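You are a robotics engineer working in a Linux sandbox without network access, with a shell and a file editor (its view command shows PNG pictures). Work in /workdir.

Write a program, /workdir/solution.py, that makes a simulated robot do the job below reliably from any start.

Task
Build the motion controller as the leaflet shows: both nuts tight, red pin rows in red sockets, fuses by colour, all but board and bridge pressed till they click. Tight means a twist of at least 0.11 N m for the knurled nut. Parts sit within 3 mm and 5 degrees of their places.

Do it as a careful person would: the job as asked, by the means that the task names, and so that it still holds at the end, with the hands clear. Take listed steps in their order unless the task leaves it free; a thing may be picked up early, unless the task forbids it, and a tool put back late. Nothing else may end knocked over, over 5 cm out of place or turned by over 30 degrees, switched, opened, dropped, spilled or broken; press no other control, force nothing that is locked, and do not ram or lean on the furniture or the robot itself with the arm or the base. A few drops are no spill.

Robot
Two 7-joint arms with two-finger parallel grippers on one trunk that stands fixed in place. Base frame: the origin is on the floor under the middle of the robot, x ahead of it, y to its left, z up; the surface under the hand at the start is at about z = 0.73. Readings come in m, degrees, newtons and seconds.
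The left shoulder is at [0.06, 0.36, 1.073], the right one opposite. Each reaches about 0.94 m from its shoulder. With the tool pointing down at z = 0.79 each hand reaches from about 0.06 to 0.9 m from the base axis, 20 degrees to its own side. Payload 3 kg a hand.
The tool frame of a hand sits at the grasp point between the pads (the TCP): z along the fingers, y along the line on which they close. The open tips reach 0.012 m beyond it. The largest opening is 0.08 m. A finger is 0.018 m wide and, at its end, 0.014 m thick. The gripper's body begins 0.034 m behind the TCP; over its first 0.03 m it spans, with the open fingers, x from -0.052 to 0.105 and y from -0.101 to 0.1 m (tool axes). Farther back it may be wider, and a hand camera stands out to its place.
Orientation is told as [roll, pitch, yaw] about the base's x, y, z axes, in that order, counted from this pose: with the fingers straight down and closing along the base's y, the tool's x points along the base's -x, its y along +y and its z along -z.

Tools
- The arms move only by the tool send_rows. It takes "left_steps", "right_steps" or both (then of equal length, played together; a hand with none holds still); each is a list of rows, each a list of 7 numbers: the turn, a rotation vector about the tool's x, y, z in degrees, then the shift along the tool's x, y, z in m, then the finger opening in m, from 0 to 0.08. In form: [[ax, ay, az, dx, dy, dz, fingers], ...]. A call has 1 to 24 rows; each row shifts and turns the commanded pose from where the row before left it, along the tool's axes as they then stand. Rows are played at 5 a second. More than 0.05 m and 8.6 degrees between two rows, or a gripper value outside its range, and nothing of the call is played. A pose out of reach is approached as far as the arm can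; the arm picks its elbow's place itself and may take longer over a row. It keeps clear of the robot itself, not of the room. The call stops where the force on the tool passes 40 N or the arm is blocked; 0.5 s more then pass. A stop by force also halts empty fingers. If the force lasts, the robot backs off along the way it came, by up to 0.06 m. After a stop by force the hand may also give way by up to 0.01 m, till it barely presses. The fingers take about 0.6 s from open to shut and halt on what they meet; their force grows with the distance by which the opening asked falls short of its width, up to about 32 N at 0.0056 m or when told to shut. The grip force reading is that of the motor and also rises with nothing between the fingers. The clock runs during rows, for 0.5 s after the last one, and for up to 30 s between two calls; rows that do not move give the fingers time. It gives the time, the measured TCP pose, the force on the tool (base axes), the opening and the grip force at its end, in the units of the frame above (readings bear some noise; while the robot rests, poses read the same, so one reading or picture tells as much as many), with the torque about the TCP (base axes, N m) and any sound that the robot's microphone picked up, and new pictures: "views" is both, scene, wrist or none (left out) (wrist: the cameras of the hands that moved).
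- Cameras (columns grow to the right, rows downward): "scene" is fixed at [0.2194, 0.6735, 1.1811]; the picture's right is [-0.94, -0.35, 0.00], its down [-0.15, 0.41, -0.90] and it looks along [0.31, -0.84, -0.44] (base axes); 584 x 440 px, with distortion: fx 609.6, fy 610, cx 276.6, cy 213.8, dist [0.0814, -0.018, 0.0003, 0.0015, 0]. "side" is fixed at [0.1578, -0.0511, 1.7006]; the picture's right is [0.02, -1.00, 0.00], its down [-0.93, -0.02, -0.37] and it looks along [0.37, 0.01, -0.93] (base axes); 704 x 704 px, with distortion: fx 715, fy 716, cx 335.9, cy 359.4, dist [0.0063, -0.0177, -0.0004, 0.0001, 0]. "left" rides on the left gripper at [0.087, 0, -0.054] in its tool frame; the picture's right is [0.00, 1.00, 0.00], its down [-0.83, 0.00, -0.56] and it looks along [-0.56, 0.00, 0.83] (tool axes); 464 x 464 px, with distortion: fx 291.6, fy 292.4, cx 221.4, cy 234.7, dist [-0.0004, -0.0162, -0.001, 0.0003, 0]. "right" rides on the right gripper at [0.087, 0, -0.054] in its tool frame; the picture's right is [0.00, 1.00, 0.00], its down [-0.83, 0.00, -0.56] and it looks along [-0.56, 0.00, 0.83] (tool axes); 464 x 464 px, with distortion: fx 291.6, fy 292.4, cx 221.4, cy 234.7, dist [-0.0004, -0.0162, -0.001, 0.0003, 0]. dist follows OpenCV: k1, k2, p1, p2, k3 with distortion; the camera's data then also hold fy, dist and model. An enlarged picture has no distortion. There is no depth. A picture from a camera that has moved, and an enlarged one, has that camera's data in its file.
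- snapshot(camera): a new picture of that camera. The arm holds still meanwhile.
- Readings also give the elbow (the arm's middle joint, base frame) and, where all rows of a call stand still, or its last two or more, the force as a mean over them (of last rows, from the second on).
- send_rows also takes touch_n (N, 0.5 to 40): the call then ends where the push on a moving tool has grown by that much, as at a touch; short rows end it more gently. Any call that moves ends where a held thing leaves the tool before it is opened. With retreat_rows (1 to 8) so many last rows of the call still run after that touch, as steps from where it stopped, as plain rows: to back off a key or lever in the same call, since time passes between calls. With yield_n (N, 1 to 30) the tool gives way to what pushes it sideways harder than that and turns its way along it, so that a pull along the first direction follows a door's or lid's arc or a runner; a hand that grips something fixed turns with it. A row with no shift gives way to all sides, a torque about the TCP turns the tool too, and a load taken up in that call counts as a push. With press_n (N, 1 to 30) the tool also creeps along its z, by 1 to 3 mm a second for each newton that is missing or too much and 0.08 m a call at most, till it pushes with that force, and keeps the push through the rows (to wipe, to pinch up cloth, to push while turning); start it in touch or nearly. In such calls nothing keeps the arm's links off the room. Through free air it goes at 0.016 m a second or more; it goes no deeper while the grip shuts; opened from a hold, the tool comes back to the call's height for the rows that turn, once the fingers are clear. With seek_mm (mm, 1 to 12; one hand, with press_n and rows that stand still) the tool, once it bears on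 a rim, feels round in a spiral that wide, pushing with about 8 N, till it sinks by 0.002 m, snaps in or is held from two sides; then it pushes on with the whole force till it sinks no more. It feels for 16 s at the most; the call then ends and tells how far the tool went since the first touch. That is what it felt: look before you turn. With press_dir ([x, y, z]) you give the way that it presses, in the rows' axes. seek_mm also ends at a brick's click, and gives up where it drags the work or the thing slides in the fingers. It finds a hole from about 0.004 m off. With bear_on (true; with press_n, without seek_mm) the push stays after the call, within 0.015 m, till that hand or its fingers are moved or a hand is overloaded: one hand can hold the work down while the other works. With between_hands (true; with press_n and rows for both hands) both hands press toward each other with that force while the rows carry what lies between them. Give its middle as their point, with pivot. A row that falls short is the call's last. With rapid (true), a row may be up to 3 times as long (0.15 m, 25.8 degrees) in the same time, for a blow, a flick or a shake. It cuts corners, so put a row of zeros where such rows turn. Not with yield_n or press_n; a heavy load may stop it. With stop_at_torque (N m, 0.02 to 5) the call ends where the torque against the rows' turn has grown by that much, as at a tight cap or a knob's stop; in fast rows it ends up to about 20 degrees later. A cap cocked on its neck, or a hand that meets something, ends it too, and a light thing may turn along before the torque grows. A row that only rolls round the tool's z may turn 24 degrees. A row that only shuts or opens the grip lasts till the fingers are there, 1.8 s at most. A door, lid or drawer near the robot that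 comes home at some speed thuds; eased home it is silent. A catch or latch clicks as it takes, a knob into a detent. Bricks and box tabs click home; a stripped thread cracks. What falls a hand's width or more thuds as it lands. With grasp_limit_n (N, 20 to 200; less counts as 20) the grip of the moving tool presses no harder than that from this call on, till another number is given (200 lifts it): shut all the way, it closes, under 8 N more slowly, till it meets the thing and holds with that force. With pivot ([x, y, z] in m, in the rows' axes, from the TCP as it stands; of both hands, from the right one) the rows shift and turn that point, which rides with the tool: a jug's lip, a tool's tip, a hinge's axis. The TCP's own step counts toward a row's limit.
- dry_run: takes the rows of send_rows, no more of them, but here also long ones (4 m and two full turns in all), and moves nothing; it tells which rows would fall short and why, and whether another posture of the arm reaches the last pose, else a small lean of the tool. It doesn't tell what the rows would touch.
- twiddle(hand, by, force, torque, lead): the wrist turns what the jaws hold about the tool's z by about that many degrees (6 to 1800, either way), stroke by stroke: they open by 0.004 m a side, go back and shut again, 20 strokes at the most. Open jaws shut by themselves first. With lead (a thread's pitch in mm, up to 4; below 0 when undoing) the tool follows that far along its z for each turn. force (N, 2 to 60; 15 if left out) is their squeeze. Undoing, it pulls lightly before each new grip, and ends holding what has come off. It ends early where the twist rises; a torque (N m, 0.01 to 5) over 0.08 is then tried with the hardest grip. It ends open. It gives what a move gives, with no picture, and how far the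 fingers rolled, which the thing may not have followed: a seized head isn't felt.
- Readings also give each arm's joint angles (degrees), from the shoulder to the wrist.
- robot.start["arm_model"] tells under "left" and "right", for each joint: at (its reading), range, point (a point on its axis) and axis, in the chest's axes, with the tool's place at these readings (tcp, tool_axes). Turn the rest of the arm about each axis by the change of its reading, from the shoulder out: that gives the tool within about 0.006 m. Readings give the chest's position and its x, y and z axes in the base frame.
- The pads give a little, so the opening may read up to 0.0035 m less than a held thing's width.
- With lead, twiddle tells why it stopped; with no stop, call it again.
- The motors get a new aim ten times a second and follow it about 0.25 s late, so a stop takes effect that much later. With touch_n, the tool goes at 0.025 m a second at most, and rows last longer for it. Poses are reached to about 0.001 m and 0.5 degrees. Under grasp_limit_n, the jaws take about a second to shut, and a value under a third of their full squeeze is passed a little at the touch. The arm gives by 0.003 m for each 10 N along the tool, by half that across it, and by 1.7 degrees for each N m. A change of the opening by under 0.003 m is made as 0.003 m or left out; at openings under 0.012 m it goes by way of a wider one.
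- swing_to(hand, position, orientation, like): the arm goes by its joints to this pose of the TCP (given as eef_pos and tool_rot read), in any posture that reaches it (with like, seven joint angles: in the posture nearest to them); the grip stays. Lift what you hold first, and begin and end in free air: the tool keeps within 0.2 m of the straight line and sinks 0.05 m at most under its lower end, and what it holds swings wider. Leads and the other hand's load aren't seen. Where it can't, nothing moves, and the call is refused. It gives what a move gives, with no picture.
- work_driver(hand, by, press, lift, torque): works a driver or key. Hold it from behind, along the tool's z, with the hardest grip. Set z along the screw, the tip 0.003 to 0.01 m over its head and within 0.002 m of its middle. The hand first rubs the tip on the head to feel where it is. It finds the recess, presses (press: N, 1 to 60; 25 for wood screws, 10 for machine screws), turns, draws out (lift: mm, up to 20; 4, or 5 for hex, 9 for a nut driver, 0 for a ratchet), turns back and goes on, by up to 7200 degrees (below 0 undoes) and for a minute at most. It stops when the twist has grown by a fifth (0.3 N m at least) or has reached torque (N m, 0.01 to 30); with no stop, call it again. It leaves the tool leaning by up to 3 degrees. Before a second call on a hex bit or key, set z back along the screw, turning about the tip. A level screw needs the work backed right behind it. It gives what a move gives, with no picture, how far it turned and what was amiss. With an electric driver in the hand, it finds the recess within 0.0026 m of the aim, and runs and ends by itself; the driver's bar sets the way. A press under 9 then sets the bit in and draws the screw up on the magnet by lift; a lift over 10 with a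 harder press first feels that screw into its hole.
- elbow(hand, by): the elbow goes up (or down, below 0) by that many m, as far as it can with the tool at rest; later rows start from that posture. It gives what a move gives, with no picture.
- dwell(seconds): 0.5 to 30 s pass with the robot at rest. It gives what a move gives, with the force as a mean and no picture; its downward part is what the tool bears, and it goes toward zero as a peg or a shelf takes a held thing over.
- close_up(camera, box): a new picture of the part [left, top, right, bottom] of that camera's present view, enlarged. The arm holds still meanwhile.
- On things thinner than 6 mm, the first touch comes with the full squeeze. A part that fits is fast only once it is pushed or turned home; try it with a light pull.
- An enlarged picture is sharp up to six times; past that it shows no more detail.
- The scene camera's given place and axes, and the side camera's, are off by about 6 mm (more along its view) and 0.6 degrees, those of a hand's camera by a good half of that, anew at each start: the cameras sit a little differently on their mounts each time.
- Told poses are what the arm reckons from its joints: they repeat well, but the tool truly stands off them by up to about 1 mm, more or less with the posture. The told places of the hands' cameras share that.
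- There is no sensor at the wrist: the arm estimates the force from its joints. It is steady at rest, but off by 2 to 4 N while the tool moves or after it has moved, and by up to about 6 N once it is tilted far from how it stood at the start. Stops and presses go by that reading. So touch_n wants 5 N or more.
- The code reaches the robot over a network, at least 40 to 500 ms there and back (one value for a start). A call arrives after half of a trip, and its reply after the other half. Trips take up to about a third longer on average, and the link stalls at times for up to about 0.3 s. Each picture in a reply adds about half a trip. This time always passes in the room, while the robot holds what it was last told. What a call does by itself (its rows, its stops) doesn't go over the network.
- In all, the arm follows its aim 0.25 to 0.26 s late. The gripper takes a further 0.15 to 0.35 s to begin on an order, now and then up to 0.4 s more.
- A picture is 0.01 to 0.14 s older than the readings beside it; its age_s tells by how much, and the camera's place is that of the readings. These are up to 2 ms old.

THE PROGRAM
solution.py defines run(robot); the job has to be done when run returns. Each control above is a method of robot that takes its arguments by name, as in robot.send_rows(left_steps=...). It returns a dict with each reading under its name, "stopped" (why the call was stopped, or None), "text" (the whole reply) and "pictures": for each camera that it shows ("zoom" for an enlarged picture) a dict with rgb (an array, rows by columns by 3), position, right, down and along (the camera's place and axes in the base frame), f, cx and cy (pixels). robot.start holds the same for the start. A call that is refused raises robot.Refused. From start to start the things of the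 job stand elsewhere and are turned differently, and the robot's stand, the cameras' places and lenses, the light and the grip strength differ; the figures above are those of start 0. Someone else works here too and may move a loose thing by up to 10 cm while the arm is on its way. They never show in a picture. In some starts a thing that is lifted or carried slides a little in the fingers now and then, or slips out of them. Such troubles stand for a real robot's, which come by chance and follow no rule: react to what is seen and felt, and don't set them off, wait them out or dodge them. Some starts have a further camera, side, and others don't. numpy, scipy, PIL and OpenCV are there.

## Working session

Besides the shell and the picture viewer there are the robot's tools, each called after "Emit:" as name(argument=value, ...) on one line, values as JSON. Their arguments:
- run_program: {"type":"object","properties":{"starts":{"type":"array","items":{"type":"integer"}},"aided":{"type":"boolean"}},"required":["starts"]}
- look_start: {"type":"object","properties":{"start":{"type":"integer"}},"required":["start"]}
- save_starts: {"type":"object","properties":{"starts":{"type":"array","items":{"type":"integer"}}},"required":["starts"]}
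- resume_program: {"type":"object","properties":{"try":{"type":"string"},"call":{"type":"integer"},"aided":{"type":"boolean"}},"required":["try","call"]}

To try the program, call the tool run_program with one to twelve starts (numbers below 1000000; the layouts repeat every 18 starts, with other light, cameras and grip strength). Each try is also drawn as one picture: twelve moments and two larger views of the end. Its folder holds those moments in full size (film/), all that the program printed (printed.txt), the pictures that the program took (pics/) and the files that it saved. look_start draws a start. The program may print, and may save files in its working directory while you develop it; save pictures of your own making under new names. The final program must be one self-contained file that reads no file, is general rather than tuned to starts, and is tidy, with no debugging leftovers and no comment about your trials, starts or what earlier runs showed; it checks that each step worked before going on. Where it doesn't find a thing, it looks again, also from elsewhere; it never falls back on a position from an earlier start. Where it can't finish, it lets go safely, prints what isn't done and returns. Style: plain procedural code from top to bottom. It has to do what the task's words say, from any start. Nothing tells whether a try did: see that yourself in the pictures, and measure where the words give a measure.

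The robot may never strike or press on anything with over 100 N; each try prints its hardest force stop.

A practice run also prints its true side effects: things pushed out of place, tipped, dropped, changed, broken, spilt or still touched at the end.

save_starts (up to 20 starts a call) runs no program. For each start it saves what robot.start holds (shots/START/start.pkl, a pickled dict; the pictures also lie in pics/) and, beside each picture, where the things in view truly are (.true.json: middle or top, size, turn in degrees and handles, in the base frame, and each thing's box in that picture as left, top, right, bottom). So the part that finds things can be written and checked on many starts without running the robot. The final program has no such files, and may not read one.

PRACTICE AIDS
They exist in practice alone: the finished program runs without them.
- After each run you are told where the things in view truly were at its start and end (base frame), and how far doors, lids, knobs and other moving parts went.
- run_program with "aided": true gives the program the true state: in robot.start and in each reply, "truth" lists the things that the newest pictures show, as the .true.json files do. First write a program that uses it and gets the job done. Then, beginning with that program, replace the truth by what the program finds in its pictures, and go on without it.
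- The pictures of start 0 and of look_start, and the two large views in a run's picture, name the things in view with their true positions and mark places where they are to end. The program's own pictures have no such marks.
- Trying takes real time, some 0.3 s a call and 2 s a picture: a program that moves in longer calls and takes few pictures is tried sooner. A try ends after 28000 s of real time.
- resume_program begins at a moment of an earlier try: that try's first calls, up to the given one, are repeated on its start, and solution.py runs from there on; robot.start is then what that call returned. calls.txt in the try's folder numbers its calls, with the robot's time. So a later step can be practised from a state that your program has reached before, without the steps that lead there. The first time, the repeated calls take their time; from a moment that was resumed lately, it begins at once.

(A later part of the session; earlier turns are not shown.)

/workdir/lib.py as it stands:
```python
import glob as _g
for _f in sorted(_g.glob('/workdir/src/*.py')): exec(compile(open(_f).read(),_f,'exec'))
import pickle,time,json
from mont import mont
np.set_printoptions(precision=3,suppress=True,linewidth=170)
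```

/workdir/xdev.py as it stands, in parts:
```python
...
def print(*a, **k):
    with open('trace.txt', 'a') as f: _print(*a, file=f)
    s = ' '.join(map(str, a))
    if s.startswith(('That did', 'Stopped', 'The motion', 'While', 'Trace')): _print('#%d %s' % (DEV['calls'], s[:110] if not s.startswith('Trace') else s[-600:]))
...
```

Emit:
run_program(starts=[108,109,111,113])

```text
start 108: the program ran to its end; ended at 1692 s after 1003 calls; force stops 0; side effects: none; picture: runs/054_start108/film.png
truly, at the start (base frame, m): power supply middle [0.503, -0.131, 0.755], turned -90.0 degrees; control board middle [0.603, 0.095, 0.742], turned -70.0 degrees; fan bridge middle [0.383, -0.11, 0.736], turned 91.0 degrees; stepper driver middle [0.442, 0.121, 0.737], turned -56.0 degrees; stepper driver middle [0.569, 0.26, 0.737], turned -10.0 degrees; stepper driver middle [0.469, 0.238, 0.737], turned -176.0 degrees; stepper driver middle [0.38, 0.204, 0.737], turned -178.0 degrees; stepper driver middle [0.423, 0.058, 0.737], turned 23.0 degrees; stepper driver middle [0.385, 0.156, 0.737], turned 66.0 degrees; radio module middle [0.392, -0.346, 0.738], turned 6.0 degrees; ten amp fuse middle [0.579, -0.39, 0.733], turned -101.0 degrees; fifteen amp fuse middle [0.621, -0.211, 0.733], turned 50.0 degrees; twenty amp fuse middle [0.665, -0.327, 0.745], turned -89.0 degrees; terminal block middle [0.488, -0.268, 0.736], turned 58.0 degrees; terminal block middle [0.671, -0.121, 0.736], turned 108.0 degrees; terminal block middle [0.61, -0.091, 0.736], turned -112.0 degrees
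truly, at the end (base frame, m): power supply middle [0.503, -0.133, 0.755], turned -90.0 degrees; control board middle [0.506, -0.133, 0.782], turned -90.0 degrees; fan bridge middle [0.536, -0.133, 0.819], turned 90.0 degrees; stepper driver middle [0.537, -0.169, 0.787], turned -90.0 degrees; stepper driver middle [0.537, -0.145, 0.787], turned -90.0 degrees; stepper driver middle [0.537, -0.073, 0.787], turned -90.0 degrees; stepper driver middle [0.537, -0.097, 0.787], turned -90.0 degrees; stepper driver middle [0.537, -0.121, 0.787], turned -90.0 degrees; stepper driver middle [0.537, -0.193, 0.787], turned -90.0 degrees; radio module middle [0.469, -0.177, 0.783], turned -90.0 degrees; ten amp fuse middle [0.502, -0.083, 0.785], turned 90.0 degrees; fifteen amp fuse middle [0.502, -0.107, 0.785], turned 89.0 degrees; twenty amp fuse middle [0.502, -0.163, 0.785], turned -91.0 degrees; terminal block middle [0.467, -0.131, 0.785], turned -90.0 degrees; terminal block middle [0.467, -0.077, 0.785], turned -90.0 degrees; terminal block middle [0.467, -0.104, 0.785], turned -90.0 degrees
#659 That did not work: the left arm was stopped on its way: stopped (left hand): the held thing left the tool; the
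#837 That did not work: the fan has left the hand.
#915 That did not work: the fan has left the hand.
#1001 The motion controller is built.

start 109: the program ran to its end; ended at 1758 s after 909 calls; force stops 0; side effects: none; picture: runs/054_start109/film.png
truly, at the start (base frame, m): power supply middle [0.506, -0.197, 0.755], turned -87.0 degrees; control board middle [0.545, 0.055, 0.742], turned -90.0 degrees; fan bridge middle [0.367, -0.059, 0.736], turned 95.0 degrees; stepper driver middle [0.463, 0.199, 0.737], turned -124.0 degrees; stepper driver middle [0.332, 0.173, 0.737], turned 102.0 degrees; stepper driver middle [0.41, 0.079, 0.737], turned 179.0 degrees; stepper driver middle [0.454, 0.003, 0.737], turned 157.0 degrees; stepper driver middle [0.637, -0.018, 0.737], turned -2.0 degrees; stepper driver middle [0.643, -0.239, 0.737], turned 170.0 degrees; radio module middle [0.326, -0.438, 0.738], turned 65.0 degrees; ten amp fuse middle [0.641, -0.438, 0.733], turned 113.0 degrees; fifteen amp fuse middle [0.604, -0.174, 0.733], turned -179.0 degrees; twenty amp fuse middle [0.588, -0.427, 0.737], turned 6.0 degrees; terminal block middle [0.605, -0.097, 0.736], turned -17.0 degrees; terminal block middle [0.49, -0.396, 0.736], turned -133.0 degrees; terminal block middle [0.369, -0.293, 0.736], turned 124.0 degrees
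truly, at the end (base frame, m): power supply middle [0.504, -0.198, 0.755], turned -87.0 degrees; control board middle [0.506, -0.198, 0.782], turned -87.0 degrees; fan bridge middle [0.537, -0.196, 0.819], turned 93.0 degrees; stepper driver middle [0.537, -0.184, 0.787], turned -87.0 degrees; stepper driver middle [0.538, -0.208, 0.787], turned -87.0 degrees; stepper driver middle [0.539, -0.232, 0.787], turned -87.0 degrees; stepper driver middle [0.534, -0.136, 0.787], turned -87.0 degrees; stepper driver middle [0.541, -0.256, 0.787], turned -86.0 degrees; stepper driver middle [0.535, -0.16, 0.787], turned -87.0 degrees; radio module middle [0.472, -0.244, 0.783], turned -87.0 degrees; ten amp fuse middle [0.5, -0.149, 0.785], turned 93.0 degrees; fifteen amp fuse middle [0.501, -0.172, 0.785], turned -87.0 degrees; twenty amp fuse middle [0.504, -0.228, 0.785], turned 94.0 degrees; terminal block middle [0.464, -0.144, 0.785], turned -87.0 degrees; terminal block middle [0.466, -0.171, 0.785], turned -87.0 degrees; terminal block middle [0.467, -0.198, 0.785], turned -87.0 degrees
#226 That did not work: the right arm was stopped on its way: stopped (right hand): the held thing left the tool; t
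#253 That did not work: the right arm was stopped on its way: stopped (right hand): the held thing left the tool; t
#652 That did not work: the left arm was stopped on its way: stopped (left hand): the held thing left the tool; the
#907 The motion controller is built.

start 111: the program ran to its end; ended at 1543 s after 859 calls; force stops 0; side effects: none; picture: runs/054_start111/film.png
truly, at the start (base frame, m): power supply middle [0.561, -0.141, 0.755], turned -17.0 degrees; control board middle [0.615, 0.078, 0.742], turned -103.0 degrees; fan bridge middle [0.377, -0.118, 0.736], turned -87.0 degrees; stepper driver middle [0.449, 0.059, 0.737], turned 119.0 degrees; stepper driver middle [0.447, 0.276, 0.737], turned -82.0 degrees; stepper driver middle [0.384, 0.217, 0.737], turned -97.0 degrees; stepper driver middle [0.488, 0.14, 0.737], turned -149.0 degrees; stepper driver middle [0.501, 0.247, 0.737], turned -74.0 degrees; stepper driver middle [0.45, 0.186, 0.737], turned -44.0 degrees; radio module middle [0.354, -0.342, 0.738], turned 84.0 degrees; ten amp fuse middle [0.68, -0.449, 0.733], turned 62.0 degrees; fifteen amp fuse middle [0.573, -0.317, 0.733], turned -100.0 degrees; twenty amp fuse middle [0.709, -0.363, 0.733], turned -25.0 degrees; terminal block middle [0.78, -0.423, 0.736], turned -70.0 degrees; terminal block middle [0.519, -0.339, 0.736], turned -51.0 degrees; terminal block middle [0.392, -0.259, 0.736], turned -138.0 degrees
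truly, at the end (base frame, m): power supply middle [0.56, -0.142, 0.755], turned -17.0 degrees; control board middle [0.561, -0.139, 0.782], turned -16.0 degrees; fan bridge middle [0.569, -0.11, 0.819], turned -17.0 degrees; stepper driver middle [0.627, -0.126, 0.787], turned -17.0 degrees; stepper driver middle [0.512, -0.092, 0.787], turned -16.0 degrees; stepper driver middle [0.558, -0.106, 0.787], turned -16.0 degrees; stepper driver middle [0.581, -0.113, 0.787], turned -16.0 degrees; stepper driver middle [0.535, -0.099, 0.787], turned -17.0 degrees; stepper driver middle [0.604, -0.12, 0.787], turned -16.0 degrees; radio module middle [0.593, -0.187, 0.784], turned -16.0 degrees; ten amp fuse middle [0.512, -0.129, 0.785], turned -17.0 degrees; fifteen amp fuse middle [0.535, -0.136, 0.785], turned 164.0 degrees; twenty amp fuse middle [0.589, -0.152, 0.785], turned 163.0 degrees; terminal block middle [0.548, -0.176, 0.785], turned -17.0 degrees; terminal block middle [0.496, -0.161, 0.785], turned -16.0 degrees; terminal block middle [0.522, -0.168, 0.785], turned -17.0 degrees
#405 That did not work: the red fuse has left the hand.
#791 That did not work: the right arm was stopped on its way: stopped (right hand): the held thing left the tool; t
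#857 The motion controller is built.

start 113: the program ran to its end; ended at 1610 s after 1190 calls; force stops 0; side effects: ctl driver5 is still touched; picture: runs/054_start113/film.png
truly, at the start (base frame, m): power supply middle [0.458, -0.113, 0.755], turned -94.0 degrees; control board middle [0.508, 0.188, 0.742], turned 26.0 degrees; fan bridge middle [0.316, -0.052, 0.736], turned -97.0 degrees; stepper driver middle [0.509, 0.049, 0.737], turned 94.0 degrees; stepper driver middle [0.352, 0.116, 0.737], turned 30.0 degrees; stepper driver middle [0.281, 0.106, 0.737], turned -175.0 degrees; stepper driver middle [0.393, 0.035, 0.737], turned -45.0 degrees; stepper driver middle [0.605, 0.038, 0.737], turned 113.0 degrees; stepper driver middle [0.601, -0.046, 0.737], turned 122.0 degrees; radio module middle [0.404, -0.498, 0.738], turned 178.0 degrees; ten amp fuse middle [0.539, -0.46, 0.733], turned 101.0 degrees; fifteen amp fuse middle [0.574, -0.235, 0.733], turned -114.0 degrees; twenty amp fuse middle [0.465, -0.26, 0.733], turned 137.0 degrees; terminal block middle [0.301, -0.217, 0.736], turned -148.0 degrees; terminal block middle [0.583, -0.149, 0.736], turned 83.0 degrees; terminal block middle [0.46, -0.491, 0.736], turned 86.0 degrees
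truly, at the end (base frame, m): power supply middle [0.456, -0.114, 0.755], turned -95.0 degrees; control board middle [0.459, -0.114, 0.782], turned -95.0 degrees; fan bridge middle [0.316, -0.052, 0.736], turned -97.0 degrees; stepper driver middle [0.492, -0.081, 0.787], turned -95.0 degrees; stepper driver middle [0.494, -0.057, 0.787], turned -95.0 degrees; stepper driver middle [0.489, -0.129, 0.787], turned -94.0 degrees; stepper driver middle [0.491, -0.105, 0.787], turned -94.0 degrees; stepper driver middle [0.605, 0.038, 0.737], turned 113.0 degrees; stepper driver middle [0.421, 0.433, 1.037], turned -9.0 degrees; radio module middle [0.404, -0.498, 0.738], turned 178.0 degrees; ten amp fuse middle [0.539, -0.46, 0.733], turned 101.0 degrees; fifteen amp fuse middle [0.574, -0.235, 0.733], turned -114.0 degrees; twenty amp fuse middle [0.465, -0.26, 0.733], turned 137.0 degrees; terminal block middle [0.301, -0.217, 0.736], turned -148.0 degrees; terminal block middle [0.583, -0.149, 0.736], turned 83.0 degrees; terminal block middle [0.46, -0.491, 0.736], turned 86.0 degrees
#118 That did not work: the nut has left the hand.
#421 That did not work: the driver can't be found.
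#497 That did not work: the driver can't be found.
#573 That did not work: the driver can't be found.
#641 That did not work: the driver can't be found.
#709 That did not work: the driver can't be found.
#777 That did not work: the driver can't be found.
#845 That did not work: the driver can't be found.
#913 That did not work: the driver can't be found.
#981 That did not work: the driver can't be found.
#1049 That did not work: the driver can't be found.
#1117 That did not work: the driver can't be found.
#1189 That did not work: the driver can't be found.
#1189 Stopped: the driver can't be found.
```

```bash
cd /workdir && grep -n "CHECKPOINT" runs/054_start113/trace.txt | tail -12; awk '/CHECKPOINT 7 /{f=1} f' runs/054_start113/trace.txt | head -70 | cut -c1-220
```

```text
315:CHECKPOINT r421 call 421 time 769.0
364:CHECKPOINT r497 call 497 time 861.0
413:CHECKPOINT r573 call 573 time 952.0
434:CHECKPOINT r641 call 641 time 1024.7
455:CHECKPOINT r709 call 709 time 1092.3
476:CHECKPOINT r777 call 777 time 1165.7
497:CHECKPOINT r845 call 845 time 1236.2
518:CHECKPOINT r913 call 913 time 1308.8
539:CHECKPOINT r981 call 981 time 1381.6
560:CHECKPOINT r1049 call 1049 time 1454.7
581:CHECKPOINT r1117 call 1117 time 1524.0
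617:CHECKPOINT stop call 1189 time 1605.4
CHECKPOINT 7 call 323 time 634.3
#323 t=634 cpu=72 relocate driver at [0.6034, -0.0497, 0.7386] up -0.22
#323 t=634 cpu=78 pick driver at [0.6034, -0.0497, 0.7386] up -0.22 left cost 4.9 w 23.5
  #327 measure_loose left [-0.3  0.4 -0.7  0.5  0.  -0.1] 0.83
  #329 measure_loose left [ 0.4  0.2 -0.3  0.1 -0.1  0. ] 0.86
  #331 shut gap 19.2 grip 43.0
  #331 closed gap 19.2 grip 43.0
#332 t=656 cpu=79 put_down [0.501, 0.076, 0.739]
  #334 measure_held left [ 0.  -0.1 -0.1 -0.4 -0.1 -0.1] 0.39
  #334 measure_held left [-0.  -0.2 -2.2  0.  -0.4 -0. ] 0.85
  #336 send_rows STOPPED: stopped in row 9 (left hand): the force on the tool changed by as much as was asked
#339 t=668 cpu=79 measure_anew driver at [0.5012, 0.076, 0.7387] up -0.23
  #344 measure_anew left [-0.6  0.  -0.3  0.6  1.6 -0.5] 0.00
  #344 measure_anew left [-1.7 -1.1  5.6 40.  97.3 32.5] 0.00
  #344 measure_anew left [  4.1   4.8   5.1  71.6  71.1 -89. ] 0.00
  #344 measure_anew left [  2.6  -4.    0.8 -34.2  35.2  94.4] 0.00
  #344 measure_anew left [  0.7   5.    4.   73.5   1.8 -17.7] 0.00
  #344 measure_anew left [   2.    -4.3    9.4    1.5 -142.5  -61.7] 0.00
  #344 measure_anew left [  9.1  14.2   0.9  27.6 -72.1 -37. ] 0.00
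  #344 measure_anew left [   2.    15.3    2.1 -117.1   47.1  -91.6] 0.00
  #344 measure_anew left [  -1.3   16.5    2.  -117.7   45.4  -90.7] 0.00
  #344 measure_anew left [  -6.4   13.9    4.4 -111.    50.3  -94.9] 0.00
  #344 measure_anew left [ 2.  15.3  2.1 39.7 98.6 27.9] 0.00
  #344 measure_anew left [-1.3 16.5  2.  38.4 99.5 28.7] 0.00
  #344 measure_anew left [-6.4 13.9  4.4 42.2 93.1 29.3] 0.00
#344 t=676 cpu=83 find_again driver at [0.5012, 0.076, 0.7387] up -0.23
#352 t=686 cpu=84 measure_anew driver at [0.5012, 0.076, 0.7387] up -0.23
  #356 measure_anew left [15.  -8.7  0.7 -2.9  0.6 -0.6] 0.01
  #356 measure_anew left [ 14.8  -7.7  -1.3   5.1  -1.7 -95.7] 0.02
  #356 measure_anew left [ 11.2 -14.    4.7  32.1 126.7 100.7] 0.01
  #356 measure_anew left [  17.1   -6.2    4.6  -35.  -119.3   97.5] 0.00
  #356 measure_anew left [  9.8  -6.9   3.  125.5 -35.3  97.7] 0.01
  #356 measure_anew left [  19.6  -11.6    2.4 -126.2   33.2   93.6] 0.01
  #356 measure_anew left [ 13.4  -9.7  11.2 168.6 -42.5   4.2] 0.01
  #356 measure_anew left [ 13.8  -8.   -2.4  12.4  64.8 -13.7] 0.00
  #356 measure_anew left [ 9.5 -3.5 -0.3 29.3 65.8 -6.9] 0.00
  #356 measure_anew left [  5.7  -2.2  -7.   14.8  63.6 -13.2] 0.01
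  #356 measure_anew left [ 13.   -6.4  -0.5  94.6 -30.  144.6] 0.01
  #356 measure_anew left [  9.4  -3.6  -0.7  93.4 -38.1 138.9] 0.00
  #356 measure_anew left [  6.9  -2.2  -8.3  81.1 -21.9 146. ] 0.01
#356 t=694 cpu=87 measure_anew driver at [0.5012, 0.076, 0.7387] up -0.23
  #360 measure_anew left [ -4.8 -12.  -15.8  -4.1   5.8  -1.8] 0.03
  #360 measure_anew left [ -5.3 -11.7  -9.3 -30.3 102.3 -21.2] 0.03
  #360 measure_anew left [ -0.5  -6.9 -14.2  44.9  43.6 -95.6] 0.01
  #360 measure_anew left [  0.4 -16.7  -8.7 -95.7  92.7  78.6] 0.02
  #360 measure_anew left [ -2.8 -15.2 -15.7 -28.2  -9.5   7.8] 0.03
  #360 measure_anew left [  -0.3   -9.4   -6.1   -0.6 -146.4   39.9] 0.01
  #360 measure_anew left [  5.5 -11.6 -12.3 -22.3 -73.3  20.3] 0.03
  #360 measure_anew left [ -5.1  -9.9 -10.2 130.   27.1  87.5] 0.04
  #360 measure_anew left [ -4.3 -10.3  -9.7 129.8  28.4  87.6] 0.03
  #360 measure_anew left [ -8.2 -11.4  -9.7 119.8  31.6 103.9] 0.03
  #360 measure_anew left [ -5.1  -9.9 -10.2 -22.9 109.4 -24.8] 0.04
  #360 measure_anew left [ -5.  -10.9  -9.6 -25.2 109.4 -24.4] 0.04
  #360 measure_anew left [ -8.5 -12.3 -10.3 -27.3  93.1 -19.1] 0.03
#360 t=703 cpu=91 measure_anew driver at [0.5012, 0.076, 0.7387] up -0.23
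  #364 measure_anew left [-0.5  0.8 -0.4  1.3  2.1 -1.3] 0.00
  #364 measure_anew left [-1.2 -1.   5.7 38.8 97.6 31. ] 0.00
  #364 measure_anew left [  3.3   5.2   4.8  71.7  71.9 -88.4] 0.00
  #364 measure_anew left [  2.5  -4.2   0.4 -34.   35.3  94.2] 0.00
  #364 measure_anew left [  0.5   4.2   1.2  42.8  -0.  -10.1] 0.00
  #364 measure_anew left [   2.    -4.1    9.4    0.6 -143.3  -61.5] 0.00
  #364 measure_anew left [  9.4  15.2   1.1  29.8 -72.2 -37.6] 0.00
  #364 measure_anew left [   2.4   17.4    3.  -113.9   49.9  -91.6] 0.00
  #364 measure_anew left [   0.1   18.8    4.3 -117.4   45.7  -90.1] 0.00
  #364 measure_anew left [  -6.2   14.5    4.5 -108.8   51.   -93.4] 0.00
  #364 measure_anew left [ 2.4 17.4  3.  42.3 96.4 29.6] 0.00
  #364 measure_anew left [ 0.1 18.8  4.3 38.7 99.6 29.3] 0.00
  #364 measure_anew left [-6.2 14.5  4.5 43.3 92.3 31.9] 0.00
#364 t=712 cpu=94 find_controller 
  #368 find_controller right [-0.1 -1.8  0.8  0.1 -0.1 -0.1] 0.79
```

View /workdir/runs/054_start113/film.png

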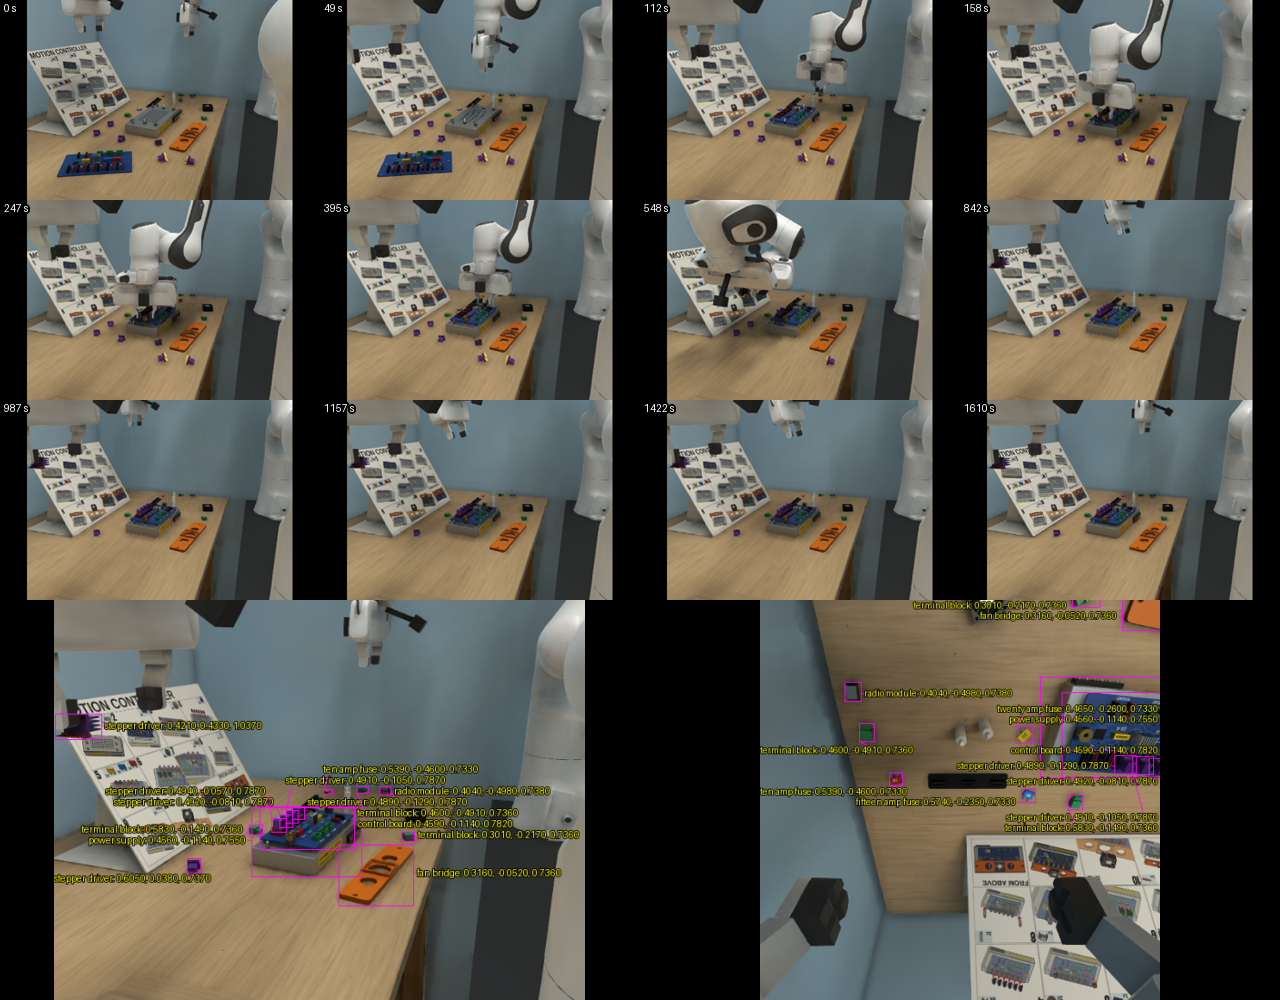

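```bash
cd /workdir && ls runs/054_start113/pics | awk -F_ '$1>=326 && $1<=352' | grep png | tr '\n' ' '; sed -n 323,345p runs/054_start113/calls.txt | cut -c1-200; python3 - <<'E'
import cv2,glob,numpy as np
fs=sorted(f for f in glob.glob('runs/054_start113/pics/*.png'))
print(len(fs), fs[:5])
E
```

```text
329_zoom.png 331_zoom.png 335_zoom.png 338_zoom.png 341_zoom.png 343_zoom.png 349_zoom.png 323 634.3 s send_rows
324 642.0 s send_rows
325 644.6 s swing_to
326 645.9 s send_rows
327 646.1 s close_up
328 647.8 s send_rows
329 648.0 s close_up
330 649.8 s send_rows
331 651.1 s send_rows
332 655.5 s send_rows
333 657.3 s swing_to
334 657.5 s close_up
335 661.6 s send_rows
336 664.4 s send_rows
337 665.7 s send_rows
338 666.8 s send_rows
339 668.1 s send_rows
340 671.3 s swing_to
341 672.8 s send_rows
342 673.0 s close_up
343 675.7 s swing_to
344 675.9 s close_up
345 682.1 s swing_to
693 ['runs/054_start113/pics/000_left.png', 'runs/054_start113/pics/000_right.png', 'runs/054_start113/pics/000_scene.png', 'runs/054_start113/pics/000_side.png', 'runs/054_start113/pics/003_zoom.png']
```

```bash
cd /workdir && ls runs/054_start113/pics | grep png | sed -n 125,175p | tr '\n' ' '; grep -c close_up runs/054_start113/calls.txt; head -334 runs/054_start113/calls.txt | grep -c close_up; cat f7.py | head -40
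```

```text
1115_zoom.png 1117_zoom.png 1119_zoom.png 1122_zoom.png 1124_zoom.png 1126_zoom.png 1127_zoom.png 1128_zoom.png 1130_zoom.png 1131_zoom.png 1132_zoom.png 1134_zoom.png 1135_zoom.png 1136_zoom.png 1138_zoom.png 1139_zoom.png 1140_zoom.png 1144_zoom.png 1145_zoom.png 1146_zoom.png 1148_zoom.png 1149_zoom.png 1150_zoom.png 1153_zoom.png 1154_zoom.png 1155_zoom.png 1157_zoom.png 1158_zoom.png 1159_zoom.png 1161_zoom.png 1162_zoom.png 1163_zoom.png 1165_zoom.png 1166_zoom.png 1167_zoom.png 1170_zoom.png 1171_zoom.png 1172_zoom.png 1174_zoom.png 1175_zoom.png 1176_zoom.png 1178_zoom.png 1179_zoom.png 117_zoom.png 1180_zoom.png 1182_zoom.png 1183_zoom.png 1184_zoom.png 1186_zoom.png 1188_zoom.png 118_zoom.png 689
121
from lg import *
ims=[]
for a in sys.argv[1:]:
    run,cs=a.split(':'); L=Log(run); ims+=[L.show(abs(int(c)),int(c)>0) for c in cs.split(',')]
mont(ims,'v/a.jpg',min(3,len(ims)) if len(ims)!=4 else 2,340)
```

```bash
cd /workdir && python3 - <<'E'
import cv2,numpy as np
ims=[]
for n in (329,331,335,338,341,343,349):
    im=cv2.imread(f'runs/054_start113/pics/{n}_zoom.png'); im=cv2.resize(im,(340,340)); cv2.putText(im,str(n),(5,20),0,0.7,(0,255,255),2); ims.append(im)
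ims.append(np.zeros_like(ims[0]))
cv2.imwrite('v/a.jpg',np.vstack([np.hstack(ims[:4]),np.hstack(ims[4:])]))
E
cat lg.py
```

```text
from lib import *
import sys
class Log:
    def __init__(s,run):
        f=glob.glob(f'/workdir/runs/{run}/log.pkl'); assert len(f)==1,f
        d=pickle.load(open(f[0],'rb')); s.shots,s.fits=d['shots'],d['fits']; s.dir=f[0][:-7]
        s.files=sorted(glob.glob(s.dir+'pics/*_zoom.png'),key=lambda g:int(g.split('/')[-1].split('_')[0]))
        s.files=s.files[-len(s.shots):]
    def pic(s,i):
        z=s.shots[i]; z=dict(z,rgb=cv2.imdecode(z['rgb'],1) if 'rgb' in z else cv2.imread(s.files[i])[...,::-1].copy()); p=develop(z,z['pose'],z['gains']); p.update(rgb=z['rgb'],gains=z['gains'],call=z['call']); return p
    def id(s,call): return [i for i,z in enumerate(s.shots) if z['call']<=call][-1]
    def others(s,f): return [(MODELS[k] if isinstance(k,str) else finger_pair(k),p) for k,p in f['others']]
    def best(s,call):
        F=[f for f in s.fits if f['call']==call]; return max(F,key=lambda f:f['out'][1]) if F else None
    def show(s,call,draw=True,size=464):
        p=s.pic(s.id(call)); call=p['call']; im=bgr(p); im=cv2.resize(im,(size,size),interpolation=cv2.INTER_CUBIC)
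        f=s.best(call) or s.best(call+1)
        if f and draw: overlay(im,p,f.get('model') or MODELS[f['kind']],f['out'][0],s.others(f))
        cv2.putText(im,f"#{call} "+(f"{f['kind']} {f['out'][1]:.2f}" if f else ''),(4,14),0,0.5,(255,255,255)); return im
import glob
def bgr(p): return np.ascontiguousarray(np.clip((p['rgb']*p['gains'])[...,::-1],0,255).astype(np.uint8))
def overlay(im,p,model,place,others=(),col=(0,255,0)):
    e=visible_edges(p,model,place,list(others),5); k=len(im)/p['size']
    for u in project(p,moved(place,e['points'])): cv2.circle(im,tuple(np.int32(((u+.5)*k-.5)*16)),10,col,-1,cv2.LINE_AA,4)
    return im
if __name__=='__main__':
    L=Log(sys.argv[1]); ims=[L.show(abs(int(c)),int(c)>0) for c in sys.argv[2:]]
    mont(ims,'v/a.jpg',min(3,len(ims)) if len(ims)!=4 else 2,464)
```

View /workdir/v/a.jpg

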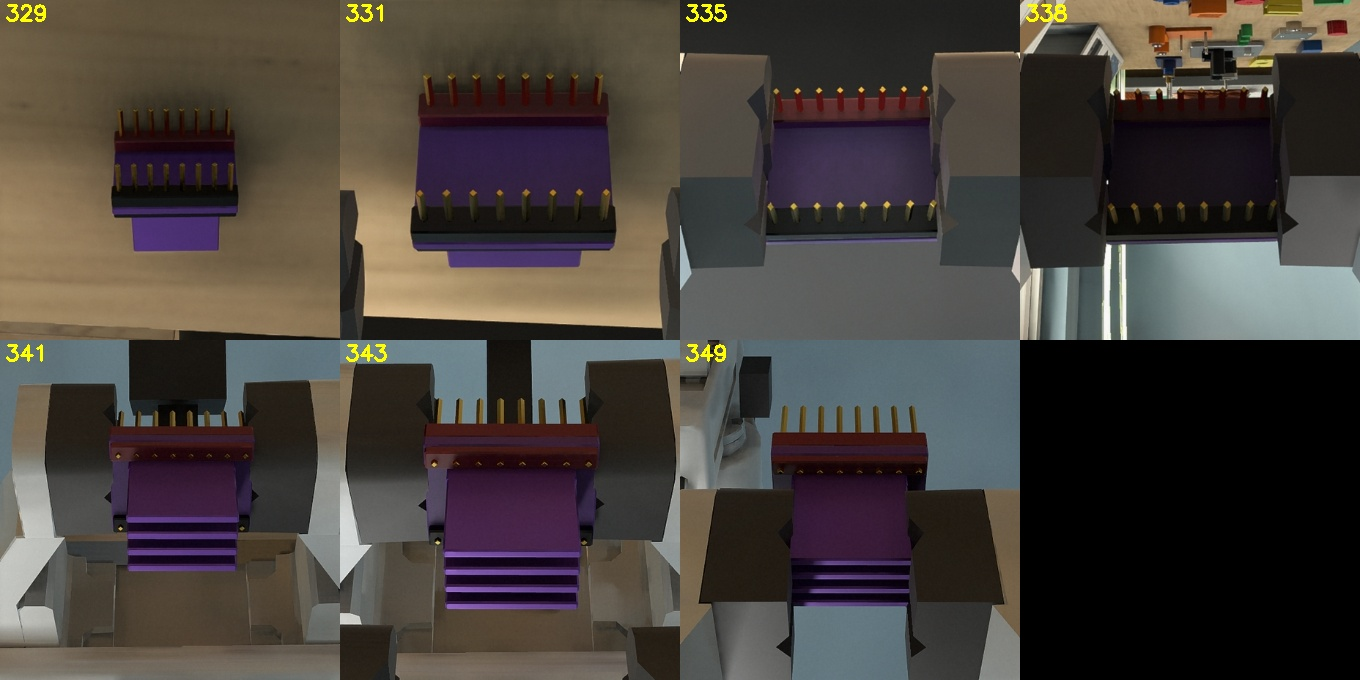

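```bash
cd /workdir && export OMP_NUM_THREADS=1 && python3 f7.py 054_start113:-327,-329,-334,334,-346,-347
```

```text
(no output)
```

View /workdir/v/a.jpg

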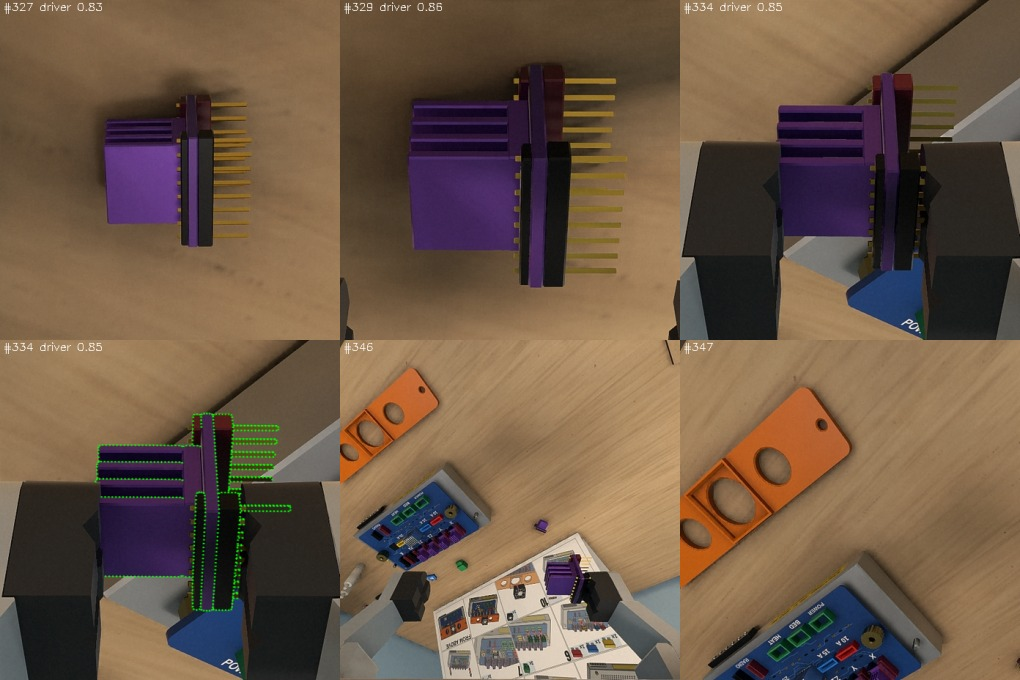

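```bash
cd /workdir && awk '/^def side_grips/{f=1} /^def can_turn/{f=0} f' src/h_plan.py; grep -h " pick " runs/0[3-5]*/trace.txt | awk '{k=$5; if ($6=="fuse") k="fuse"; print k, $NF}' | sort | uniq -c | sort -k2,2 -k3,3n
```

```text
def side_grips(kind, place, around, top=np.inf):
    """Any grips for a part at this pose, with the fingertips on it no higher than top."""
    grips = []
    model = MODELS[kind]
    own = BULK[kind] if kind in ("nut", "post") else np.vstack(
        [lump(low / MM, high / MM) for low, high in zip(model["low"], model["high"])])
    near = around[clearance(around[:, None], placed(place, BULK[kind]), 0.06) < 0.06]
    offsets = np.array([(x, 0, z) for x in np.arange(-22, 22.1, 1) for z in np.arange(-22, 22.1, 1)]) * MM
    for (low, high, axes), twin in itertools.product(HOLDS[kind], twins(kind)[:1 + (len(twins(kind)) - 1) // 2]):
        low, high = np.array(low) * MM, np.array(high) * MM
        for axis, lean in itertools.product(axes, range(0, 360, 15)):
            frame = twin @ pose((low + high) / 2) @ ACROSS[axis] @ turn("y", lean)
            across, along = (place @ frame)[2, 1:3]
            if along > -0.55 or abs(across) > 0.45:
                continue
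            sizes = np.where(np.arange(3) == "xyz".index(axis), 0, high - low)
            width = (high - low).sum() - sizes.sum()
            grid = np.stack(np.meshgrid(*[np.linspace(-0.45, 0.45, 8 if size else 1) * size for size in sizes]), -1)
            face = moved(inverse(frame) @ twin, grid.reshape(-1, 3) + (low + high) / 2) - offsets[:, None]
            touched = within(face[..., 0], -8 * MM, 8 * MM, MM) * within(face[..., 2], -6 * MM, 11 * MM, MM)
            area = touched.mean(1) * sizes[sizes > 0].prod() / MM ** 2
            cost = 25 / (area + 0.1) + np.linalg.norm(offsets - (0, 0, -4 * MM), axis=1) / 0.04 + 2 * (1 + along)
            cost += 2 * (axis == "z")
            poses = np.tile(frame, (len(offsets), 1, 1))
            poses[:, :3, 3] = moved(frame, offsets)
            tips = corners_of(finger_lumps(width)[::3])
            fitting = (area > 10) & ((poses[:, :3, 3] + (tips @ frame[:3, :3].T).max(0))[:, 2] < top)
            fitting &= (place @ poses)[:, 2, 3] + (tips @ (place @ frame)[2, :3]).min() > state["table"] + 0.5 * MM
            order = np.nonzero(fitting)[0][np.argsort(cost[fitting])][:400]
            for poses_now, fingers, others in ((place @ poses, closing_fingers(width, width), near),
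                                               (poses, finger_lumps(width + 1.2 * MM), own)):
                if len(order):
                    order = order[clearance(placed(poses_now[order], fingers), others, MM) > 0][:40]
            grips += [dict(pose=poses[best] @ side, width=width, cost=cost[best], rough=axis == "z")
                      for best in order[:1] for side in (np.eye(4), HALF_TURN)]
    return grips


def rough_grips(kind, place, around):
    """Grips that merely straddle a part, however it lies. They do for taking it to a better place."""
    model, grips = MODELS[kind], []
    points = np.stack(np.meshgrid(*np.linspace(model["low"].min(0), model["high"].max(0), 14).T), -1).reshape(-1, 3)
    points = points[np.any([(points @ planes[:, :3].T + planes[:, 3] < 0).all(1) for planes in model["planes"]], 0)]
    near = around[clearance(around[:, None], placed(place, BULK[kind]), 0.15) < 0.15]
    palm = padded(PALM, 3 * MM)
    turns = np.array(list(itertools.product(range(0, 360, 10), range(-54, 55, 9), (0, 10, -10, 20, -20))))
    frames = np.tile(pose(centre_of(kind, place)), (len(turns), 1, 1))
    frames[:, :3, :3] = Rotation.from_euler("ZYX", turns, degrees=True).as_matrix() @ FINGERS_DOWN[:3, :3]
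    costs = 3 + np.abs(turns) @ (0, 1 / 40, 1 / 10)
    order = np.argsort(costs)
    order = order[clearance(placed(frames[order] @ shift(z=-0.01), palm), near, MM) > -6 * MM]
    for frame, cost in zip(frames[order], costs[order]):
        corners = moved(inverse(frame) @ place, model["corners"])
        low, high = corners.min(0), corners.max(0)
        width = high[1] - low[1]
        offsets = np.array([(x * MM, low[1] + width / 2, low[2] + z * MM)
                            for x in range(-12, 13, 2) for z in range(-9, 16)])
        local = moved(inverse(frame) @ place, points) - offsets[:, None]
        bite = (np.abs(local[..., [0, 2]] - (0, 2.2 * MM)) < (7.5 * MM, 8.3 * MM)).all(2).mean(1)
        best = np.argsort(np.abs(offsets[:, 0]) / 0.05 - bite)
        best = best[(bite[best] > 0.2) & (width + PICK_PLAY < WIDEST)]
        poses = np.tile(frame, (len(best), 1, 1))
        poses[:, :3, 3] = moved(frame, offsets[best])
        fitting = clearance(placed(poses, np.vstack([closing_fingers(width, width / 2), palm])), near, MM) > 0
        grips += [dict(pose=inverse(place) @ tool, width=width, cost=cost + 0.7 / share, rough=True)
                  for tool, share in zip(poses[fitting][:1], bite[best][fitting])]
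        if len(grips) == 80:
            break
    return grips


def surroundings(*skipped):
    """The obstacles, with a margin round all but the table and what lies flat on it."""
    around = obstacles(*skipped)
    around[corners_of(around)[:, 2].reshape(-1, 8).max(1) > state["table"] + 4 * MM, 15] += state["margin"]
    around[:len(state["room"]), 15] += 2 * (state["margin"] - MARGIN)
    around[0] = lump((0, -2000, 0), (2000, 2000, state["table"] / MM))
    return around


def line_of_sight(eye, point):
    way = point - eye
    axes = Rotation.align_vectors([way], [(0, 0, 1)])[0].as_matrix()
    return placed(pose(eye, axes), lump((0, 0, 20), (0, 0, np.linalg.norm(way) / MM - 8), 1))


def access(hand, tool, opening, around, ends):
    """How the arm can have its tool at this pose and go from there to each end: (cost, posture at the first end)."""
    paths = [[tool @ from_vector(share * to_vector(inverse(tool) @ end)) for share in (0.1, 0.25, 0.5, 0.75, 1)]
             for end in ends]
    lumps = placed(np.array(sum(paths, [tool])), tool_lumps(opening))
    if clearance(lumps, around, MM).min() <= 0:
        return None
    tightness = 1 - clearance(lumps, around[1:], 5 * MM).min() / (5 * MM)
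    for angles, cost in list(zip(*good_postures(hand, tool, around)))[:3]:
        postures = [follow(hand, follow(hand, angles, path[2]), path[4]) for path in paths]
        if all(one is not None for one in postures) and arm_room(hand, np.array(postures), around).min() > 0:
            return max(cost, *strain(np.array(postures))) + tightness, postures[0]
    return None


def way_to_pick(hand, kind, place, grip, around):
    """The cheapest way to take the part in a grip like this one; grips that have failed there cost more."""
    ways, room = [], np.vstack([around, PARKED_ARM[OTHER[hand]]])
    for one in alike(kind, grip) if grip.get("alike") else [grip]:
        tool = place @ one["pose"]
        rise = max(headroom(tool, tool_lumps(one["width"], kind, inverse(one["pose"])), around), LIFT)
        back, near, up = tool @ shift(z=rise / tool[2, 2]), tool @ shift(z=-NEAR), raised(tool, rise)
        routes = ((back, up), (back, raised(back, 0.01)), (raised(near, up[2, 3] - near[2, 3]), up))
        for start, out in routes[:1 if kind in LARGE or tool[2, 2] < -0.99 else 3]:
            found = access(hand, tool, opened(one, PICK_PLAY), room, [start, out] + [near] * (start is not back))
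            if found:
                sight = line_of_sight(moved(tool @ shift(z=-BACK), MOUNT[:3, 3]), centre_of(kind, place))
                doubts = int(clearance(sight, around[1:], MM) <= 0)
                doubts += sum(side == hand and is_near(tool, tried, 0.01, 20) for side, tried in state["tried"])
                ways.append(dict(hand=hand, grip=one, start=start, out=out, angles=found[1],
                                 cost=found[0] + one["cost"] + 3 * doubts))
                break
    return min(ways, key=lambda way: way["cost"], default=None)


      5 block 13.0
    102 block 17.0
     18 block 23.0
      1 block 25.8
      1 block 26.5
      1 block 26.6
      1 block 26.9
     27 board 15.9
      4 board 18.9
     24 bridge 47.1
      8 bridge 48.2
      2 driver 9.6
      7 driver 14.8
      2 driver 15.7
    173 driver 20.4
      7 driver 23.5
      1 driver 26.3
      1 driver 30.0
     44 fan 40.0
      1 fan 53.9
      1 fuse 4.6
      2 fuse 5.5
      1 fuse 14.6
    142 fuse 18.4
     25 fuse 19.5
      1 fuse 20.7
      1 fuse 24.8
      1 fuse 25.0
      1 fuse 25.1
      1 fuse 25.4
      1 fuse 25.6
     81 nut 17.8
     61 post 14.4
     28 radio 12.9
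     10 radio 15.3
     60 radio 23.4
      1 radio 23.5
      1 radio 24.1
```

```bash
cd /workdir && for f in runs/0[3-5]*/trace.txt; do awk -v f=$f '/ pick /{p=""; if (($5=="driver" && $NF>=23.5) || ($6=="fuse" && $NF>=19.5) || ($5=="radio" && $NF>23.4)) p=$0} /shut gap/{ if (p!="") {split(p,a," "); print f, a[1], a[5], substr(p, index(p," at ")), $4; p=""}}' $f; done | cut -c6-170
```

```text
042_start0/trace.txt #795 radio  at [0.4868, -0.1643, 0.7816] up 0.61 right cost 9.1 w 23.5 22.4
043_start4/trace.txt #485 yellow  at [0.5509, -0.38, 0.7368] up 0.11 right cost 4.7 w 19.5 18.3
043_start4/trace.txt #545 red  at [0.633, -0.5046, 0.7344] up 0.04 right cost 7.0 w 25.6 20.4
043_start4/trace.txt #604 blue  at [0.5854, -0.304, 0.7323] up 0.03 right cost 4.5 w 19.5 18.3
046_start6/trace.txt #593 driver  at [0.5524, -0.2626, 0.7857] up 0.14 right cost 5.8 w 26.3 24.5
047_start25/trace.txt #391 driver  at [0.6331, -0.1812, 0.7386] up -0.22 right cost 4.5 w 30.0 28.1
047_start25/trace.txt #614 yellow  at [0.596, -0.3845, 0.736] up 0.03 right cost 4.1 w 19.5 18.3
047_start26/trace.txt #449 blue  at [0.6817, -0.2116, 0.7323] up 0.03 right cost 4.6 w 19.5 12.6
047_start28/trace.txt #463 blue  at [0.6677, -0.3395, 0.7323] up 0.03 right cost 4.5 w 19.5 18.2
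047_start28/trace.txt #488 blue  at [0.6656, -0.3385, 0.7319] up -0.02 right cost 6.0 w 25.4 23.8
047_start29/trace.txt #449 blue  at [0.55, -0.2432, 0.7323] up 0.03 right cost 4.5 w 19.5 12.0
048_start32/trace.txt #311 driver  at [0.6933, -0.1895, 0.7386] up -0.22 right cost 5.0 w 23.5 22.3
048_start32/trace.txt #369 driver  at [0.4792, 0.0122, 0.7386] up -0.22 left cost 4.7 w 23.5 22.3
048_start32/trace.txt #540 yellow  at [0.602, -0.3772, 0.7333] up 0.17 right cost 5.4 w 25.1 23.1
048_start33/trace.txt #335 driver  at [0.7036, -0.0493, 0.7386] up -0.22 right cost 4.8 w 23.5 22.4
048_start33/trace.txt #394 red  at [0.648, -0.4503, 0.7323] up 0.03 right cost 5.5 w 19.5 18.3
048_start34/trace.txt #374 red  at [0.719, -0.4988, 0.7323] up 0.03 right cost 5.3 w 19.5 18.2
048_start34/trace.txt #695 blue  at [0.4827, 0.0047, 0.7308] up 0.03 right cost 5.2 w 20.7 18.2
049_start20/trace.txt #473 blue  at [0.5511, -0.2981, 0.7324] up 0.03 right cost 4.3 w 25.0 23.3
049_start20/trace.txt #578 yellow  at [0.492, 0.0083, 0.7325] up 0.03 right cost 5.3 w 24.8 18.1
049_start35/trace.txt #522 blue  at [0.583, -0.2718, 0.7324] up 0.03 right cost 5.4 w 19.5 18.2
049_start52/trace.txt #379 red  at [0.7219, -0.4989, 0.7323] up 0.03 right cost 5.3 w 19.5 18.5
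051_start30/trace.txt #886 radio  at [0.4448, -0.1764, 0.7817] up -0.12 right cost 6.1 w 24.1 22.8
054_start109/trace.txt #479 blue  at [0.6068, -0.1784, 0.7324] up 0.03 left cost 5.5 w 19.5 18.2
054_start111/trace.txt #395 red  at [0.6792, -0.4496, 0.7324] up 0.03 right cost 5.7 w 19.5 18.2
054_start113/trace.txt #323 driver  at [0.6034, -0.0497, 0.7386] up -0.22 left cost 4.9 w 23.5 19.2
```

```bash
cd /workdir && for r in 047_start26 047_start29; do awk '/^#449 .* pick /{f=1} f' runs/$r/trace.txt | head -24 | cut -c1-170; echo; done; ls runs/047_start26 runs/047_start26/pics | head -20
```

```text
#449 t=927 cpu=78 pick blue fuse at [0.6817, -0.2116, 0.7323] up 0.03 right cost 4.6 w 19.5
  #453 measure_loose right [ 1.6  0.  -1.2  0.2  0.   0.1] 0.96
  #455 measure_loose right [ 0.6  1.  -0.   0.1 -0.1  0.1] 0.54
  #457 shut gap 12.6 grip 28.9
  #457 closed gap 12.6 grip 28.9
#458 t=946 cpu=78 put_down [0.431, 0.04, 0.732]
  #460 measure_held right [-0.   0.3 -0.  -0.  -0.1 -0.1] 0.10
  #460 measure_held right [-0.1  2.1 -3.6 -0.   0.3  7.7] 0.18
  #462 send_rows STOPPED: stopped in row 9 (right hand): the force on the tool changed by as much as was asked
#465 t=961 cpu=78 measure_anew blue fuse at [0.4305, 0.04, 0.7323] up 0.04
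  #470 measure_anew right [ 0.3  0.7 -2.4  0.3  0.2 -0.2] 0.87
  #470 measure_anew right [  0.3   0.7  -2.4   0.4  -0.5 179.8] 0.88
  #470 measure_anew right [-3.3  6.8  7.9 69.1 73.4 66.1] 0.20
  #470 measure_anew right [  2.3   9.3   5.8  93.6  14.  -14.9] 0.14
  #470 measure_anew right [   0.2    3.1    1.  -169.4  -26.3  -10.4] 0.08
  #470 measure_anew right [ -0.2   2.3   4.5 164.2  17.3  11.6] 0.19
  #470 measure_anew right [  0.5   4.9   9.5 153.1  -0.4  -1.3] 0.36
  #470 measure_anew right [  0.5   1.3   0.2  -7.5 177.   10. ] 0.06
  #470 measure_anew right [ -0.1   1.9   5.9 -14.8 173.1  -2.9] 0.19
  #470 measure_anew right [   0.6    4.9    9.5   -1.  -174.    41.6] 0.36
#470 t=970 cpu=79 pick blue fuse at [0.433, 0.0397, 0.7329] up 0.03 left cost 3.1 w 18.4
  #474 measure_loose left [-0.2 -0.1 -2.9  0.  -0.5 -0. ] 0.91
  #476 measure_loose left [-0.  -1.   0.5 -0.2  0.1 -0. ] 0.68
  #478 shut gap 17.3 grip 28.8

#449 t=785 cpu=68 pick blue fuse at [0.55, -0.2432, 0.7323] up 0.03 right cost 4.5 w 19.5
  #453 measure_loose right [-1.9  0.1  0.9  0.1  0.4 -0.1] 0.92
  #455 measure_loose right [ 0.2  0.4  0.6  0.1 -0.2 -0.2] 0.74
  #457 send_rows STOPPED: stopped in row 1 (right hand): the force on the tool passed its limit at 40 N (the readings are from after the stop)
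  #457 shut gap 12.0 grip 44.1
  #457 closed gap 12.0 grip 44.1
#458 t=801 cpu=68 put_down [0.435, 0.062, 0.732]
  #460 measure_held right [-0.   0.1  0.1 -0.1 -0.   0.1] 0.11
  #460 measure_held right [ 0.1 -1.7 -3.6  0.3 -0.4 17.9] 0.19
  #462 send_rows STOPPED: stopped in row 8 (right hand): the force on the tool changed by as much as was asked
#465 t=813 cpu=68 measure_anew blue fuse at [0.4345, 0.0623, 0.7323] up 0.04
  #471 measure_anew left [-1.3  0.4 -1.4  1.2 -0.  -1.3] 0.74
  #471 measure_anew left [ -1.3   0.4  -1.4  -0.   -1.9 178.7] 0.74
  #471 measure_anew left [  2.3   7.    9.6 -71.3 -71.7  66. ] 0.23
  #471 measure_anew left [-1.6  9.8  5.4 92.6 -8.9 15.1] 0.14
  #471 measure_anew left [ -1.3   0.3  -1.4   0.   -2.  178.6] 0.73
  #471 measure_anew left [ -1.3   0.4  -1.4  -0.1  -1.9 179.2] 0.74
  #471 measure_anew left [ -1.3   0.3  -1.4   0.1  -2.6 179. ] 0.73
  #471 measure_anew left [ -1.3   0.4  -1.3  -0.2  -0.8 179.3] 0.74
  #471 measure_anew left [ -1.3   0.3  -1.4   0.1  -2.3 178.3] 0.72
  #471 measure_anew left [ -1.3   0.3  -1.4   0.3  -2.8 178.5] 0.71
  #471 measure_anew left [ -1.3   0.4  -1.4  -0.1  -1.2 178.4] 0.73
  #471 measure_anew left [ -1.3   0.3  -1.4   0.3  -3.4 178.9] 0.70
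  #471 measure_anew left [ -1.3   0.4  -1.4  -0.   -1.8 178.3] 0.72

runs/047_start26:
calls.txt
cp_-1.pkl
cp_-2.pkl
cp_0.pkl
cp_1.pkl
cp_10.pkl
cp_11.pkl
cp_12.pkl
cp_13.pkl
cp_14.pkl
cp_15.pkl
cp_16.pkl
cp_17.pkl
cp_18.pkl
cp_19.pkl
cp_2.pkl
cp_20.pkl
cp_3.pkl
cp_4.pklls: cannot access 'runs/047_start26/pics': No such file or directory
```

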